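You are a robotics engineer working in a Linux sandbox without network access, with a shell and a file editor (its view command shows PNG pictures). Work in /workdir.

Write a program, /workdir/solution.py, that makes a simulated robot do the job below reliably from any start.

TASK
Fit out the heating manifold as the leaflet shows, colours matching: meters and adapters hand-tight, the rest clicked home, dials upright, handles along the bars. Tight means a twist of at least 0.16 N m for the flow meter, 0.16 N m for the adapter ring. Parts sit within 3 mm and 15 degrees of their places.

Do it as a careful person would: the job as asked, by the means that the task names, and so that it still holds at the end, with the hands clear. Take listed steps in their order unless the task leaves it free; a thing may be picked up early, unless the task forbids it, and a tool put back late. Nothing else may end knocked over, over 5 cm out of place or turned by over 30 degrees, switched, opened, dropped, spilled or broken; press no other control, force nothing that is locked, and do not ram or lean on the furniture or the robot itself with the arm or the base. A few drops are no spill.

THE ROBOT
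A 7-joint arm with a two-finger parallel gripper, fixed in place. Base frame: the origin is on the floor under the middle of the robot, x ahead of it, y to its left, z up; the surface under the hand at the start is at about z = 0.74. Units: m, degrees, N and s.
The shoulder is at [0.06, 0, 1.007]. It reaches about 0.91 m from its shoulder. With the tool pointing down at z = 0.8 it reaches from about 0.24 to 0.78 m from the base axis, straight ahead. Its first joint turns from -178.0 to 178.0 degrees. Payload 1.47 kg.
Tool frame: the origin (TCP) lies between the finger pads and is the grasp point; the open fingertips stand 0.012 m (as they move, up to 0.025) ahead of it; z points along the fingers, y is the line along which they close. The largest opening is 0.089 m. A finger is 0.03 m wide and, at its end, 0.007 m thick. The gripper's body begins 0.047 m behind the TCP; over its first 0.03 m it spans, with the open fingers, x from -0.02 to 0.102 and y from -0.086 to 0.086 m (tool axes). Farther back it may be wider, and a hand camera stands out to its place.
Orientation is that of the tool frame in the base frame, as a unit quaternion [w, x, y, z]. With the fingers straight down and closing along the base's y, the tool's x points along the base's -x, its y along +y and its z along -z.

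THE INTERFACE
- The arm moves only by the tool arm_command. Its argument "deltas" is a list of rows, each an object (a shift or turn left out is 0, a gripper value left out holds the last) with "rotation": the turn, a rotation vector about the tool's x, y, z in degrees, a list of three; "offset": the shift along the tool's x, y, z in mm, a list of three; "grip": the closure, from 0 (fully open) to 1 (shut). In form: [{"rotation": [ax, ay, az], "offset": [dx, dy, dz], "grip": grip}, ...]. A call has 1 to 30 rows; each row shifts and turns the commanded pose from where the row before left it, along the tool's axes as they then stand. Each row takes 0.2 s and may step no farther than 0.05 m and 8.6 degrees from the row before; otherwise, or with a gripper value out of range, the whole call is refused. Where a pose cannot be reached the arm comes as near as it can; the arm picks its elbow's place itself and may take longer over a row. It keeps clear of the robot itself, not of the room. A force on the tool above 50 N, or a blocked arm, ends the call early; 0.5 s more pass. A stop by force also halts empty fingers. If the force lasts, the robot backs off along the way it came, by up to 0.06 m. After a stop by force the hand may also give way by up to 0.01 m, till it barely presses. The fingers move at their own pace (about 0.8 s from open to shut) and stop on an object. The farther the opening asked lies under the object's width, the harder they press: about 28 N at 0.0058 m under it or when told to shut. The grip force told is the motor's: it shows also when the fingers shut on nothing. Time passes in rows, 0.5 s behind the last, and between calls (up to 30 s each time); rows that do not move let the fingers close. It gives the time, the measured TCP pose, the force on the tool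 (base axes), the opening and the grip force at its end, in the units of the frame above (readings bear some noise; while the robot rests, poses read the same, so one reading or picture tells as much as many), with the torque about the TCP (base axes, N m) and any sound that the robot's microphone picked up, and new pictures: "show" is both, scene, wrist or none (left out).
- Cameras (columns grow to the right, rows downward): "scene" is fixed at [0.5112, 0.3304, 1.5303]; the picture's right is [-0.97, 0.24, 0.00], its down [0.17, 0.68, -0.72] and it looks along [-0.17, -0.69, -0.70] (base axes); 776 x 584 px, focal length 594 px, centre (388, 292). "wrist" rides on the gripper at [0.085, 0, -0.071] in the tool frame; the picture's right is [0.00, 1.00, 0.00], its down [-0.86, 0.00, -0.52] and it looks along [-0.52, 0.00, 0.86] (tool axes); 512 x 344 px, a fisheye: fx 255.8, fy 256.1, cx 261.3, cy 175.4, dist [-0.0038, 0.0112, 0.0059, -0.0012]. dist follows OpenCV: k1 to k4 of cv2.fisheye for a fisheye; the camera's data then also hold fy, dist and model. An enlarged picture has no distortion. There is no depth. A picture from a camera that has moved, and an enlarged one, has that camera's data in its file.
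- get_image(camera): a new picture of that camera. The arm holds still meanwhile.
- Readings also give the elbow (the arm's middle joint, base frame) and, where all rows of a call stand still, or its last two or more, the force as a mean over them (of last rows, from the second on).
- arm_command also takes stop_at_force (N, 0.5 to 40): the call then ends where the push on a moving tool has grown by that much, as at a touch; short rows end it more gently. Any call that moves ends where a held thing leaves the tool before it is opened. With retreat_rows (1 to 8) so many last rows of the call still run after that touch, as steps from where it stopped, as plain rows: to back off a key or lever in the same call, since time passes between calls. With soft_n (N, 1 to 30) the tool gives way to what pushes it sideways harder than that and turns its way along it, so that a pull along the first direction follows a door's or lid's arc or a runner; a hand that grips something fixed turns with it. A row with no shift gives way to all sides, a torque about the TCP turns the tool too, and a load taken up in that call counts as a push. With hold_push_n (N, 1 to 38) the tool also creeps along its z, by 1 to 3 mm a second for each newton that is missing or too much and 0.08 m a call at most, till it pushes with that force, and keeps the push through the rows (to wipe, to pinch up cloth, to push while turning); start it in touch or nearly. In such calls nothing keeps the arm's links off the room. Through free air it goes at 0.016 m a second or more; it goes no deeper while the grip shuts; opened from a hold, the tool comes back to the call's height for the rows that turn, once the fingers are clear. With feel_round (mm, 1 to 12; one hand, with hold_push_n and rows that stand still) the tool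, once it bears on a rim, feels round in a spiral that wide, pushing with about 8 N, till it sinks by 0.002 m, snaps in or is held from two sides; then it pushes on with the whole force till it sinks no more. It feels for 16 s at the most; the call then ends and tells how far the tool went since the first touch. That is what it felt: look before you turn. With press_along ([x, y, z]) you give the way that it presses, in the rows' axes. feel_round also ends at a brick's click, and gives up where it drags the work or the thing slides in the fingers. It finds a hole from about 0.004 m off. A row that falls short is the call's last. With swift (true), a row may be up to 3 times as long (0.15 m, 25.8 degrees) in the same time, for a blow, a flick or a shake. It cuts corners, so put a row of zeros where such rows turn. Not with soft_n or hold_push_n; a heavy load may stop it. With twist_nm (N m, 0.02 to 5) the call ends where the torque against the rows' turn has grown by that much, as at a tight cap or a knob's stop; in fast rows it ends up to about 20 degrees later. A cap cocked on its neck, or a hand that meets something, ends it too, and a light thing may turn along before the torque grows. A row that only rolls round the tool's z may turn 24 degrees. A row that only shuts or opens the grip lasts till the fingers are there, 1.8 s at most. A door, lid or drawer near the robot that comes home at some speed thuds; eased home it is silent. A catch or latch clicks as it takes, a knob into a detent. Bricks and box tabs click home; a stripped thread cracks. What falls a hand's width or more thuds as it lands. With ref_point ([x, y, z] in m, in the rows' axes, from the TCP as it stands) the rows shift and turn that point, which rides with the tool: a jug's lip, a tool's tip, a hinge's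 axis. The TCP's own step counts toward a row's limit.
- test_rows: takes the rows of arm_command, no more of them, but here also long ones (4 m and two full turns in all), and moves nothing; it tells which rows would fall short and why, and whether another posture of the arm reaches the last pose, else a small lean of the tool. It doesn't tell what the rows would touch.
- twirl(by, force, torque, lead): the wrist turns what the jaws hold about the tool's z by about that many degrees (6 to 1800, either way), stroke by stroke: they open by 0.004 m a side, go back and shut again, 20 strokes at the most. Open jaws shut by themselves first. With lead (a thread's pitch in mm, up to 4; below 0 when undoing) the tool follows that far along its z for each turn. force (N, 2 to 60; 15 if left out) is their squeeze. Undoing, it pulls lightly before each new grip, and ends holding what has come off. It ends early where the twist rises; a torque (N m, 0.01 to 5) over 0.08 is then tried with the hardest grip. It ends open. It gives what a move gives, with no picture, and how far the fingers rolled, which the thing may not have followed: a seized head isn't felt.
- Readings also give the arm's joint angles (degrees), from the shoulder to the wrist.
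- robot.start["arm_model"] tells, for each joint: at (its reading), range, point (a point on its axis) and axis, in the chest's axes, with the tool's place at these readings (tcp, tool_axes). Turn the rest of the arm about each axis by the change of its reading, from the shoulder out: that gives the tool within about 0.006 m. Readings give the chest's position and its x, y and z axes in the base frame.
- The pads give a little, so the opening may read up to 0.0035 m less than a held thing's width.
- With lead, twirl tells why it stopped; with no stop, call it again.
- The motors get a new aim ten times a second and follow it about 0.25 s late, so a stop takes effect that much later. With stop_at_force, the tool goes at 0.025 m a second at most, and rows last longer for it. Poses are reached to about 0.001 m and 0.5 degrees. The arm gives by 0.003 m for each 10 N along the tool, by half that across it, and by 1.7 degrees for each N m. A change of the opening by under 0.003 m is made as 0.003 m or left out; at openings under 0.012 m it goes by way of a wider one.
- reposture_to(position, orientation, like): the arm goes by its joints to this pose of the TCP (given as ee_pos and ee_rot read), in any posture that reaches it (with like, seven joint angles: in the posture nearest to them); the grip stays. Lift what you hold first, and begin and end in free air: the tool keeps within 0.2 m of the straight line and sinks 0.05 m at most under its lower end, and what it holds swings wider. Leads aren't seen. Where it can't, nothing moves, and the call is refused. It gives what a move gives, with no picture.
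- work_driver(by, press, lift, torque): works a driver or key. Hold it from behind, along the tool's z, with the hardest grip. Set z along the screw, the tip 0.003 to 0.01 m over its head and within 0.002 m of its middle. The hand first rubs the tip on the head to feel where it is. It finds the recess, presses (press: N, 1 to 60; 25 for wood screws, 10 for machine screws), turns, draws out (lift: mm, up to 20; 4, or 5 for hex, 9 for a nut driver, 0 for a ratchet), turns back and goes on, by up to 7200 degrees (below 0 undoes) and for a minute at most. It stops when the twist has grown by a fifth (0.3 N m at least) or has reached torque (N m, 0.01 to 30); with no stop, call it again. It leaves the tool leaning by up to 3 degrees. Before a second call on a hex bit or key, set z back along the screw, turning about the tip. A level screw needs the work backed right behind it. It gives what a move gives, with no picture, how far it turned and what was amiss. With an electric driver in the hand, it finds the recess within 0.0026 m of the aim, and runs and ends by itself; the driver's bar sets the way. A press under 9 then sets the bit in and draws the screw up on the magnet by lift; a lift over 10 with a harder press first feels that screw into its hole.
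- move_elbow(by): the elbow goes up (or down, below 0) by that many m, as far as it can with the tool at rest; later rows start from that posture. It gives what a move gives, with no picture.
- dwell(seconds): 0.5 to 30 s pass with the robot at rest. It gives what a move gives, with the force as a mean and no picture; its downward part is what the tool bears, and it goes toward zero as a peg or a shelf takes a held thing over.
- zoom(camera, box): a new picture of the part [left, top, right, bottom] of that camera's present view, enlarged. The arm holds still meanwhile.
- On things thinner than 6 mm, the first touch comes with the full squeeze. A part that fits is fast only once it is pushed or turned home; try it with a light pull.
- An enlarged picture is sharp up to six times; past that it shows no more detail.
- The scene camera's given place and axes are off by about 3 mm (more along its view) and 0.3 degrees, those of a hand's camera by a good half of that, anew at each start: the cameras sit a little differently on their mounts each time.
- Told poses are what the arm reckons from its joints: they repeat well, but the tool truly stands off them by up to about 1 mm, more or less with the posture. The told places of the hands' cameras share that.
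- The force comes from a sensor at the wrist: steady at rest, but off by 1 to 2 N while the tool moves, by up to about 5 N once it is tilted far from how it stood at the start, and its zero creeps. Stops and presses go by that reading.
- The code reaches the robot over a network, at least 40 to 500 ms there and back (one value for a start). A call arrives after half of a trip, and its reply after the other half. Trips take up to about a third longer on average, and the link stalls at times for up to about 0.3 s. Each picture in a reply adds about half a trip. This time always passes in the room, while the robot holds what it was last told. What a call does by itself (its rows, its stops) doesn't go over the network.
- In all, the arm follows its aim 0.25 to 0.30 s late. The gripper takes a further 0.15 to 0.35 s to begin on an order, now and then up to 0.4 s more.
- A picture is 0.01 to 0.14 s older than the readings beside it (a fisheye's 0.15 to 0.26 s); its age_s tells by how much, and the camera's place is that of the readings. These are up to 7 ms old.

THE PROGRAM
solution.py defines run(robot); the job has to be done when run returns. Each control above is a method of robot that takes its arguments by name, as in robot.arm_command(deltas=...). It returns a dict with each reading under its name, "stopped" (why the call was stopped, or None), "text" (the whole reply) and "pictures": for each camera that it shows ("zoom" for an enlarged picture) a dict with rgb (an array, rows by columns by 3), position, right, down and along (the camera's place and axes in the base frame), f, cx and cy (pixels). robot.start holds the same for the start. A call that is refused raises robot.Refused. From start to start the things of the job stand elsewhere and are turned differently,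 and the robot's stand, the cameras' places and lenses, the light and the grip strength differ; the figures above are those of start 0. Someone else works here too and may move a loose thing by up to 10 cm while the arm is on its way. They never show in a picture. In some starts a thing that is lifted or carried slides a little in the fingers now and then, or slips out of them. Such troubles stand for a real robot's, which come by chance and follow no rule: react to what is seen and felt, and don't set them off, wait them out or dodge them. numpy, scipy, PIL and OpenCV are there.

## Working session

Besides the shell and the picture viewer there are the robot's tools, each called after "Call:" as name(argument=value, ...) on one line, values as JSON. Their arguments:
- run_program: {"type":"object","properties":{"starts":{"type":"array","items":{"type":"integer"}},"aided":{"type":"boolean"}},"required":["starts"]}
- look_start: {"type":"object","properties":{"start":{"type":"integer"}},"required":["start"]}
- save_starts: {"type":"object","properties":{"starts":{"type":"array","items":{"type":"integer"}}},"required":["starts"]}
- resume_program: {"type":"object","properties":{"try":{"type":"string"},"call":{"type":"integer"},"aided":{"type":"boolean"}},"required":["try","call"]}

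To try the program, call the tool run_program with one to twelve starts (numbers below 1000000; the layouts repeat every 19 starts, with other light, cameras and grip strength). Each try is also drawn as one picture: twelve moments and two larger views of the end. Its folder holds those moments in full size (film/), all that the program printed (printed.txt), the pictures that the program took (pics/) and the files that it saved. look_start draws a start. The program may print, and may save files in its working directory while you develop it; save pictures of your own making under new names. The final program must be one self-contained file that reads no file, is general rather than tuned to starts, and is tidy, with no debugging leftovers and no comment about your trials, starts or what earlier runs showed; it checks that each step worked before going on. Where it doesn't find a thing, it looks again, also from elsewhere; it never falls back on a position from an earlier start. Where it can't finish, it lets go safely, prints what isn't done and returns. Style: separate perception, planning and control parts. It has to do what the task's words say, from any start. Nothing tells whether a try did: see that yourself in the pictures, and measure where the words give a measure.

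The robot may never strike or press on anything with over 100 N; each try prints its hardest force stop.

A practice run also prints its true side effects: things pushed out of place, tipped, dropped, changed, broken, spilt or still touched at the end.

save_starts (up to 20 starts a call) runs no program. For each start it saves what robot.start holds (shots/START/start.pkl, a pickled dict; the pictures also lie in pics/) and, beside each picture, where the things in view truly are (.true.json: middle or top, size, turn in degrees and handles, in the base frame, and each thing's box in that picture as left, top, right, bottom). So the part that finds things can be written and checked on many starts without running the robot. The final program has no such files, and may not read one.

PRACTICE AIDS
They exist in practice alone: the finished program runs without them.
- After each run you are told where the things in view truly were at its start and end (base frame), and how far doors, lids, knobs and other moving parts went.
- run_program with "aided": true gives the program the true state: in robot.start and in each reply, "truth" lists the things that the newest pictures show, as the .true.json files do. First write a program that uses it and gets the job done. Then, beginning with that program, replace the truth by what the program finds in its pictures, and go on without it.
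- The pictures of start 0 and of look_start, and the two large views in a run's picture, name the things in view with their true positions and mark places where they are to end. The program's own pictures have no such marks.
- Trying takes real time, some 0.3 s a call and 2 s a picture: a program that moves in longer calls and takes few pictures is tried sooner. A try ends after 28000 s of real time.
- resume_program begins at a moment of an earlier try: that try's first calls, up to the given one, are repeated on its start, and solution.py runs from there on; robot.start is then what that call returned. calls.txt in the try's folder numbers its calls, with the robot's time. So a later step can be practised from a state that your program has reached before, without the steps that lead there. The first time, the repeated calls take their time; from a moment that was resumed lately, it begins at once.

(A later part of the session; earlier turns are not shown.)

```bash
cd /workdir; wc -l src/*.py; cat src/a_geometry.py src/b_models.py
```

```text
   268 src/a_geometry.py
   259 src/b_models.py
   571 src/c_perception.py
   455 src/d_planning.py
   119 src/e_control.py
   408 src/f_job.py
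  2080 total
"""Fits out a heating manifold as its leaflet shows.

The file runs from geometry and the models of the things, through perception,
planning and control, to the job itself. Lengths are in millimetres, angles in
degrees, and a pose is a 4 x 4 matrix in the robot's base frame.
"""
import contextlib
import itertools
from dataclasses import dataclass
from functools import cached_property, lru_cache

import cv2
import numpy as np
from numpy.linalg import inv, norm
from scipy.optimize import least_squares
from scipy.spatial import ConvexHull
from scipy.spatial.transform import Rotation


class Setback(Exception):
    """A step did not work; it may be tried again."""


# =============================================================================
# Geometry
# =============================================================================

UP = np.array([0.0, 0.0, 1.0])


def unit(vector):
    return vector / (norm(vector, axis=-1, keepdims=True) + 1e-12)


def ramp(value, low, high):
    """Goes from 0 at `low` to 1 at `high`."""
    return np.clip((value - low) / (high - low), 0, 1)


def wrap(angle):
    return (angle + 180) % 360 - 180


def bearing(vector):
    return np.degrees(np.arctan2(vector[..., 1], vector[..., 0]))


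def motion(steps):
    """Poses from rows of a shift (x, y, z) and a rotation vector."""
    steps = np.asarray(steps, float)
    poses = np.zeros(steps.shape[:-1] + (4, 4))
    turns = Rotation.from_rotvec(steps.reshape(-1, 6)[:, 3:], degrees=True)
    poses[..., :3, :3] = turns.as_matrix().reshape(steps.shape[:-1] + (3, 3))
    poses[..., :3, 3] = steps[..., :3]
    poses[..., 3, 3] = 1
    return poses


def steps_of(poses):
    """The inverse of `motion`."""
    turns = Rotation.from_matrix(poses[..., :3, :3].reshape(-1, 3, 3)).as_rotvec(degrees=True)
    return np.concatenate([poses[..., :3, 3], turns.reshape(poses.shape[:-2] + (3,))], -1)


def shift(x=0.0, y=0.0, z=0.0):
    return motion(np.stack(np.broadcast_arrays(x, y, z, 0, 0, 0), -1))


def turn(x=0.0, y=0.0, z=0.0):
    return motion(np.stack(np.broadcast_arrays(0, 0, 0, x, y, z), -1))


def moved_to(pose, origin):
    """The same orientation at another place."""
    pose = pose + np.zeros(np.shape(origin)[:-1] + (4, 4))
    pose[..., :3, 3] = origin
    return pose


def mapped(pose, points):
    """Points given in the frame `pose`, in that frame's parent."""
    points = np.asarray(points, float)
    if points.ndim == 1:
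        return pose[..., :3, :3] @ points + pose[..., :3, 3]
    return points @ pose[..., :3, :3].swapaxes(-1, -2) + pose[..., None, :3, 3]


def nudged(pose, steps, pivot):
    """The pose after small motions that are given in the frame `pivot`."""
    return pivot @ motion(steps) @ (inv(pivot) @ pose)


def lean_of(pose):
    """The angle between a pose's z axis and the vertical."""
    return np.degrees(np.arccos(np.clip(pose[..., 2, 2], -1, 1)))


def grid(*axes):
    return np.stack(np.meshgrid(*axes, indexing="ij"), -1).reshape(-1, len(axes))


def extremes(points):
    """Those of the points that can be the lowest."""
    return points[ConvexHull(points).vertices]


@dataclass
class Block:
    """A box, or with `round` set a cylinder along its z axis."""
    pose: np.ndarray
    half: np.ndarray
    round: bool = False
    colour: str = ""

    @classmethod
    def spanning(cls, xs, ys, zs, **more):
        ends = np.array([xs, ys, zs], float)
        return cls(shift(*ends.mean(1)), np.abs(ends[:, 1] - ends[:, 0]) / 2, **more)

    @classmethod
    def post(cls, x, y, radius, zs):
        return cls.spanning((x - radius, x + radius), (y - radius, y + radius), zs, round=True)

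    @property
    def top(self):
        return self.pose[2, 3] + self.half[2]

    def at(self, pose):
        return Block(pose @ self.pose, self.half, self.round, self.colour)

    def grown(self, margin):
        return Block(self.pose, self.half + margin, self.round, self.colour)

    def distance(self, points):
        """Signed distance from the surface."""
        x, y, z = np.abs(np.moveaxis((points - self.pose[:3, 3]) @ self.pose[:3, :3], -1, 0))
        if self.round:
            beyond = np.stack([np.hypot(x, y) - self.half[0], z - self.half[2]])
        else:
            beyond = np.stack([x - self.half[0], y - self.half[1], z - self.half[2]])
        return np.sqrt((np.maximum(beyond, 0) ** 2).sum(0)) + np.minimum(beyond.max(0), 0)

    def hides(self, points, eye):
        """Whether the box lies between the eye and each point."""
        back = inv(self.pose)
        start = mapped(back, eye)
        way = mapped(back, points) - start + 1e-9
        near, far = (-self.half - start) / way, (self.half - start) / way
        enters, leaves = np.minimum(near, far).max(-1), np.maximum(near, far).min(-1)
        return (enters < leaves) & (leaves > 0) & (enters < 1 - 0.3 / norm(way, axis=-1))

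    def surface(self, spacing):
        """Points on the surface, edges and corners included."""
        points = grid(*[np.linspace(-h, h, int(np.ceil(2 * h / spacing)) + 1) for h in self.half])
        points = points[(np.abs(points) > self.half - 1e-6).any(1)]
        if self.round:
            across = points[:, :2]
            across *= (np.abs(across).max(1) / (norm(across, axis=1) + 1e-9))[:, None]
        return mapped(self.pose, points)


class Lathe:
    """A body of revolution about a vertical axis.

    The outline runs through (radius, height, colour of the next stretch), outward
    along the bottom, up the outside and inward along the top.
    """
    CELL = 0.2

    def __init__(self, outline, x=0.0, y=0.0):
        self.corners = np.array([corner[:2] for corner in outline], float)
        self.colours = [corner[2] if len(corner) > 2 else "" for corner in outline]
        self.origin = np.array([x, y, 0.0])

    @cached_property
    def section(self):
        size = (self.corners.max(0) / self.CELL).astype(int) + 3
        filled = np.zeros(size[::-1], np.uint8)
        return cv2.fillPoly(filled, [np.round(self.corners / self.CELL).astype(np.int32)], 1) > 0

    def stretches(self):
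        return zip(self.corners, np.roll(self.corners, -1, 0), self.colours)

    def ring(self, radius, height, spacing):
        """Points round the axis and the outward directions there."""
        angles = np.linspace(0, 2 * np.pi, max(4, int(2 * np.pi * radius / spacing)), endpoint=False) + height
        outward = np.stack([np.cos(angles), np.sin(angles), 0 * angles], -1)
        return self.origin + radius * outward + height * UP, outward

    def hides(self, points, eye):
        along = np.array([0.9, 1.5, 2.5, 4, 6, 8, 11, 14, 18, 22, 27, 33, 40])[:, None, None]
        probes = points + along * unit(eye - points) - self.origin
        column = np.round(np.hypot(probes[..., 0], probes[..., 1]) / self.CELL + 1).astype(int)
        row = np.round(probes[..., 2] / self.CELL).astype(int)
        rows, columns = self.section.shape
        return (self.section[np.clip(row, 0, rows - 1), np.minimum(column, columns - 1)] & (row >= 0)).any(0)


class Shape:
    """What a camera sees of a thing: coloured surfaces and edges."""
    SPACING = 2.0

    def __init__(self, lathes, blocks=()):
        self.lathes, self.blocks = list(lathes), list(blocks)

    def hides(self, points, eye):
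        return np.any([piece.hides(points, eye) for piece in self.lathes + self.blocks], axis=0)

    @cached_property
    def skin(self):
        """Points of the coloured surfaces in a fixed random order, with normals, areas and colours."""
        patches = []
        for lathe in self.lathes:
            for start, end, colour in lathe.stretches():
                length = norm(end - start)
                rings = int(np.ceil(length / self.SPACING)) if colour else 0
                for share in (np.arange(rings) + 0.5) / max(rings, 1):
                    radius, height = start + share * (end - start)
                    points, outward = lathe.ring(radius, height, self.SPACING)
                    normals = ((end - start)[1] * outward - (end - start)[0] * UP) / length
                    patches.append((points, normals, 2 * np.pi * radius * length / rings, colour))
        for block in self.blocks:
            counts = np.ceil(2 * block.half / self.SPACING).astype(int)
            for axis, side in itertools.product(range(3), (-1, 1)) if block.colour else ():
                axes = [(np.arange(n) + 0.5) / n * 2 - 1 for n in counts]
                axes[axis] = [side]
                points = mapped(block.pose, grid(*axes) * block.half)
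                normals = np.tile(side * block.pose[:3, axis], (len(points), 1))
                patches.append((points, normals, 4 * block.half.prod() / block.half[axis], block.colour))
        columns = [np.concatenate(column) for column in zip(*[
            (points, normals, np.full(len(points), area / len(points)), np.full(len(points), COLOURS.index(colour)))
            for points, normals, area, colour in patches])]
        order = np.random.default_rng(0).permutation(len(columns[0]))
        return [column[order] for column in columns]

    @cached_property
    def creases(self):
        """Points on the sharp edges and the edges' directions there."""
        lines = []
        for lathe in self.lathes:
            for radius, height in lathe.corners[lathe.corners[:, 0] > 0]:
                points, outward = lathe.ring(radius, height, self.SPACING)
                lines.append((points, np.cross(UP, outward)))
        for block in (block for block in self.blocks if block.colour):
            for axis in range(3):
                axes = [[-h, h] for h in block.half]
                axes[axis] = np.arange(1 - block.half[axis], block.half[axis] - 0.5, self.SPACING)
                points = mapped(block.pose, grid(*axes))
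                lines.append((points, np.tile(block.pose[:3, axis], (len(points), 1))))
        return lines

    def edges(self, eye):
        """The creases and outlines that show from `eye`, as points and directions."""
        lines = list(self.creases)
        for lathe in self.lathes:
            toward = (eye - lathe.origin) * [1, 1, 0]
            for (radius, low), (upper, high), _ in lathe.stretches():
                if radius == upper and high - low > 2.5 and norm(toward) > 1.5 * radius:
                    swing = np.degrees(np.arccos(radius / norm(toward)))
                    heights = np.arange(low + 1, high - 0.5, self.SPACING / 2)[:, None] * UP
                    for side in (-swing, swing):
                        foot = lathe.origin + mapped(turn(z=side), radius * unit(toward))
                        lines.append((foot + heights, np.tile(UP, (len(heights), 1))))
        points, directions = (np.concatenate(column) for column in zip(*lines))
        shown = ~self.hides(points, eye)
        return points[shown], directions[shown]


# =============================================================================
# Models of the things
# =============================================================================

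TABLE = 740.0
COLOURS = ["red", "orange", "brass", "green", "blue", "purple", "white", "dark", "rim"]

# The manifold's frame lies on the table between the middle ports, with x along the
# bars toward the vent and y from the return bar to the flow bar.
PORTS = (-62.0, 0.0, 62.0)
VENT_PORT, WELLS, STEMS = 124.0, -112.0, -165.0
FLOW, RETURN = 45.0, -45.0
BAR_TOP = {FLOW: 84.0, RETURN: 52.0}
BENCH = Block.spanning((-660, 560), (-325, 330), (-100, 100))
BACK_OF_BENCH = Block.spanning((-800, 800), (315, 600), (0, 100))
WOODWORK = [Block.spanning((-199.5, 165.5), (-82.5, 82.5), (0, 10.5)),
            Block.spanning((203.4, 237.4), (-84, 128), (0, 18)),
            Block.spanning((-273.5, -239.3), (8, 116), (0, 20))]


def manifold_shape():
    port = [(8.3, 84), (12, 84, "brass"), (12, 95.3, "brass"), (9.8, 95.3, "brass"), (8.3, 93.8)]
    valve = [(0, 52), (13.9, 52, "brass"), (13.9, 62, "brass"), (12.6, 63.3, "brass"), (0, 63.3)]
    lathes = [Lathe(port, x, FLOW) for x in PORTS + (VENT_PORT,)] + [Lathe(valve, x, RETURN) for x in PORTS]
    blocks = []
    for y, top in BAR_TOP.items():
        well = [(4.35, top), (8.45, top), (8.45, top + 17.4), (5.4, top + 17.4), (4.35, top + 16.4)]
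        lathes.append(Lathe(well, WELLS, y))
        blocks += [Block.spanning((-139, 142.5), (y - 17, y + 17), (top - 32, top - 0.5)),
                   Block.spanning((STEMS - 4, STEMS + 4), (y - 4, y + 4), (top + 5, top + 15.8), colour="brass"),
                   Block.spanning((STEMS - 2.8, STEMS + 2.8), (y - 2.8, y + 2.8), (top + 16.9, top + 17), colour="brass")]
    return Shape(lathes, blocks)


def pipework():
    """The bars with all that belongs to them, as blocks to keep clear of."""
    blocks = []
    for y, top in BAR_TOP.items():
        blocks += [Block.spanning((-139, 142.5), (y - 17, y + 17), (top - 34, top)),
                   Block.spanning((-204, -139), (y - 15, y + 15), (top - 34, top - 2)),
                   Block.post(WELLS, y, 8.5, (top, top + 17.5)), Block.post(STEMS, y, 7.5, (top - 2, top + 17))]
        blocks += [Block.spanning((x - 10, x + 10), (y - 32, y), (top - 27, top - 7)) for x in PORTS]
        blocks += [Block.spanning((x - 11, x + 11), (y - 22, y + 22), (0, top - 12)) for x in (-85, 100)]
    blocks += [Block.post(x, FLOW, 12, (84, 95.5)) for x in PORTS + (VENT_PORT,)]
    return blocks + [Block.post(x, RETURN, 14, (52, 68)) for x in PORTS]


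MANIFOLD = manifold_shape()
PIPEWORK = pipework()

# The leaflet's frame lies in the middle of its lower edge, with y up the sheet.
LEAFLET_LEAN = 60.0
SHEET = Block.spanning((-212, 212), (0, 303), (-0.1, 0), colour="white")
PLAN_PANEL = Block.spanning((24, 177), (10.5, 80), (0, 0.1), colour="brass")
PLAN_VALVES = [(82.0, 25.5), (108.0, 25.5), (134.0, 25.5)]


@dataclass
class Hold:
    """A way to pinch a part: at this height on its axis, across it or along the named axis."""
    height: float
    width: float
    closing: str = "across"
    dip: float = 9.0    # how far the fingertips should reach past that point
    cost: float = 0.0
    side: float = 0.0   # how far the point lies off the axis, along x

    @property
    def point(self):
        return np.array([self.side, 0, self.height])

    @property
    def tcp_height(self):
        """How high the TCP is over the part's bottom when it is held so from above."""
        return self.height - self.dip + finger_reach(self.width)


@dataclass(eq=False)
class Kind:
    """A sort of part. Its frame lies in the middle of its bottom, with z up its axis."""
    name: str
    shape: Shape
    colour: str       # the colour that gives it away ...
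    anchor: float     # ... and the height on its axis round which that colour lies
    hull: list        # blocks that hold it
    rests: tuple      # the leans at which it can lie
    holds: list       # the first one is that for fitting it
    count: int = 1
    straddle: float = 0.0  # the opening at which the fingertips bear on it ...
    shoulder: float = 0.0  # ... and at what height
    facings: tuple = ()    # the turns about its axis at which it may be fitted, if not any
    wobble: float = 4.0    # the lean from which it still drops upright

    @cached_property
    def outline(self):
        return np.concatenate([block.surface(4) for block in self.hull])

    @cached_property
    def extremes(self):
        return extremes(self.outline)

    @cached_property
    def height(self):
        return self.outline[:, 2].max()

    @property
    def lies(self):
        """Whether it is likelier to lie than to stand."""
        return self.colour == "brass" or bool(self.shape.blocks)

    def resting(self, lean):
        """Its pose when it rests at that lean toward x, with its anchor over the origin."""
        pose = turn(y=lean) @ turn(z=90) @ shift(z=-self.anchor)
        return shift(z=-mapped(pose, self.outline)[:, 2].min()) @ pose


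def stack(*tiers):
    return [Block.post(0, 0, radius, (low, high)) for radius, low, high in tiers]


def actuator(colour):
    outline = [(17.4, 0), (21, 0), (21, 10.9, colour), (21, 41.6, colour), (18.5, 46.7, colour), (8, 46.7), (8, 49.4, "white"), (0, 49.4)]
    return Kind(f"{colour} actuator", Shape([Lathe(outline)]), colour, 30, stack((21, 0, 47), (8, 47, 50)), (0, 90, 180),
                [Hold(30, 42, dip=14), Hold(25, 50, "z", cost=2)], straddle=21, shoulder=47)


def thermometer(colour):
    outline = [(0, 0), (4, 0), (4, 19.2, colour), (19, 19.2, colour), (19, 30.6, colour), (17.9, 32, colour),
               (16.2, 32, "white"), (0, 32)]
    return Kind(f"{colour} thermometer", Shape([Lathe(outline)]), colour, 25, stack((4, 0, 19), (19, 19, 32)), (0, 49, 90, 180),
                [Hold(26, 38, dip=7)], straddle=27, shoulder=32, facings=(0,))


def handle(colour):
    bar = Block.spanning((-25.2, 25.2), (-4.7, 4.7), (13.7, 27.2), colour=colour)
    hub = Lathe([(6, 1.4, colour), (7.4, 0, colour), (10.3, 0, colour), (10.3, 14, colour), (6, 14)])
    return Kind(f"{colour} handle", Shape([hub], [bar]), colour, 18, stack((10, 0, 14)) + [bar.grown(0.6)], (0, 108, 180),
                [Hold(22, 10, "y", dip=6), Hold(21, 52, "x", dip=7), Hold(14, 28, "z", cost=3), Hold(4, 20, "x", cost=4),
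                 Hold(20.5, 17, "z", cost=3, side=21), Hold(20.5, 17, "z", cost=3, side=-21)], shoulder=28, facings=(0, 180), wobble=12)


METER = Kind("flow meter", Shape([Lathe(
    [(0, 0, "brass"), (6.4, 0, "brass"), (7.9, 1.4, "brass"), (7.9, 11.2, "brass"), (12.6, 11.2, "brass"), (12.6, 23, "brass"),
     (9, 23, "white"), (9, 57.8, "red"), (9, 60.8, "white"), (9, 62.2, "white"), (6.5, 64.9, "white"), (0, 64.9)])]),
    "brass", 15, stack((7.9, 0, 11), (13, 11, 23), (9, 23, 63), (6.5, 63, 65)), (0, 96),
    [Hold(17, 26, dip=5), Hold(44, 18, cost=0.7), Hold(32.5, 65, "z", cost=1.5)], count=3)
VENT = Kind("air vent", Shape([Lathe(
    [(0, 0, "brass"), (6.6, 0, "brass"), (8, 1.5, "brass"), (8, 10.6, "brass"), (13.5, 10.6, "brass"), (16, 13.7, "brass"),
     (16, 46.2, "brass"), (13, 49.2, "brass"), (5, 49.2, "dark"), (5, 57.3, "dark"), (0, 57.3)])]),
    "brass", 29, stack((7.8, 0, 10), (16, 10, 50), (4.8, 50, 58)), (0, 90),
    [Hold(32, 32, dip=12), Hold(29, 58, "z", cost=1.5)], straddle=14, shoulder=50)
COLLAR = Kind("locking collar", Shape([Lathe(
    [(14.2, 0, "red"), (16.4, 0, "red"), (16.4, 15.8, "red"), (9.3, 15.8), (9.3, 12.9), (14.2, 12.9)])]),
    "red", 10, stack((16, 0, 16)), (0, 90, 180), [Hold(10, 32, dip=7), Hold(8, 16, "z", cost=2)], count=3, straddle=21.5, shoulder=16, wobble=15)
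ADAPTER = Kind("adapter ring", Shape([Lathe(
    [(14.3, 0.4, "rim"), (20.9, 0.4, "dark"), (20.9, 9.9, "dark"), (17, 9.9, "dark"), (17, 18.8, "rim"), (14.3, 18.8, "dark")])]),
    "dark", 10, stack((21, 0, 10), (17, 10, 19)), (0, 90, 114, 180), [Hold(7, 42, dip=5.2), Hold(9.5, 19, "z", cost=2)],
    count=3, wobble=15)
ACTUATORS = {colour: actuator(colour) for colour in ("green", "orange", "purple")}
THERMOMETERS = {FLOW: thermometer("red"), RETURN: thermometer("blue")}
HANDLES = {FLOW: handle("red"), RETURN: handle("blue")}
KINDS = [METER, COLLAR, ADAPTER, *ACTUATORS.values(), VENT, *THERMOMETERS.values(), *HANDLES.values()]


@dataclass(eq=False)
class Part:
    kind: Kind
    pose: np.ndarray
    match: float = 1.0
    age: int = 0   # the number of looks since it was seen

    @property
    def middle(self):
        return mapped(self.pose, UP * self.kind.height / 2)

    @property
    def upright(self):
        return lean_of(self.pose) < 20

    def pivot(self):
        """A level frame in its middle, with x the way it leans."""
        return moved_to(turn(z=bearing(self.pose[:3, 2])), self.middle)

    def obstacles(self):
        """Blocks that hold it and reach down to the table."""
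        blocks = []
        on_end = abs(self.pose[2, 2]) > 0.97
        for block in self.kind.hull:
            level = turn(z=bearing(self.pose[:3, 0 if on_end else 2]))
            points = mapped(inv(level) @ self.pose, block.surface(6))
            low, high = points.min(0), points.max(0)
            blocks.append(Block.spanning(*zip([low[0], low[1], TABLE], high), round=block.round and on_end).at(level))
        return blocks


@dataclass(eq=False)
class Seat:
    """A place on the manifold and the kind of part that belongs there."""
    kind: Kind
    x: float
    y: float
    home: float     # the height of the part's bottom when it is home,
    rest: float     # ... when it rests there unfastened
    mouth: float    # ... and when it first meets the seat
    on: "Seat" = None
    screwed: bool = False
    done: bool = False

    def __str__(self):
        return f"{self.kind.name} on the {'flow' if self.y == FLOW else 'return'} bar at {self.x:.0f} mm"

    def pose(self, manifold, height=None):
        return manifold @ shift(self.x, self.y, self.home if height is None else height)


def seats_in_order(actuator_colours):
    """The leaflet's steps."""
    meters = [Seat(METER, x, FLOW, 85.3, 90.7, 95.3, screwed=True) for x in PORTS]
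    collars = [Seat(COLLAR, seat.x, FLOW, 96, 97, 150, on=seat) for seat in meters]
    adapters = [Seat(ADAPTER, x, RETURN, 52.3, 56.5, 63.3, screwed=True) for x in PORTS]
    actuators = [Seat(ACTUATORS[colour], seat.x, RETURN, 62, 63, 71.5, on=seat) for colour, seat in zip(actuator_colours, adapters)]
    vent = Seat(VENT, VENT_PORT, FLOW, 85.3, 87, 95.3)
    thermometers = [Seat(THERMOMETERS[y], WELLS, y, top + 2, top + 8, top + 17.4) for y, top in BAR_TOP.items()]
    handles = [Seat(HANDLES[y], STEMS, y, top + 6, top + 7, top + 17) for y, top in BAR_TOP.items()]
    return meters + collars + adapters + actuators + [vent] + thermometers + handles


THREAD_LEAD, THREAD_TURN = 1.5, 1080.0
WIDEST = 89.0
LENS = shift(84.8, 0, -70.6) @ turn(y=-31.1) @ turn(z=90)


def finger_reach(opening):
    """How far the fingertips stand ahead of the TCP."""
    return np.sqrt(54.9 ** 2 - (opening / 2 - 9) ** 2) - 29.9


def finger_blocks(opening):
    """The fingers and their linkage in the tool's frame."""
    def link(start, end, width, thickness):
        way = np.subtract(end, start)
        pose = shift(0, *np.add(start, end) / 2) @ turn(x=bearing(way))
        return Block(pose, np.array([width, norm(way) + thickness, thickness]) / 2)

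    half, tip = opening / 2, finger_reach(opening)
    joint, pivot = np.array([half + 26, tip - 61]), np.array([35, -91])
    corner = pivot + mapped(turn(z=-19), np.append(joint - pivot, 0))[:2] * 0.96
    finger = [Block.spanning((-15, 15), (half, half + 7), (tip - 40, tip)),
              link((half + 10, tip - 10.5), joint + [1.5, 0], 15, 7), link((half + 11, tip - 46), (20, -76), 31, 13),
              link((half + 11, tip - 46), joint, 20, 13), link(joint, corner, 13, 12), link(corner, pivot, 13, 12)]
    return finger + [block.at(turn(z=180)) for block in finger]


HAND_BODY = [Block.spanning((-21, 21), (-52, 52), (-90, -47)), Block.spanning((-38, 38), (-52, 52), (-170, -90)),
             Block.spanning((-58, -30), (-18, 18), (-130, -86)), Block.post(0, 0, 44, (-290, -160))]
HAND_CAMERA = [Block.spanning((-14, 14), (-14, 14), (-26, 1)).at(LENS),
               Block.spanning((-6, 6), (0, 75), (-20, -6)).at(LENS)]
```

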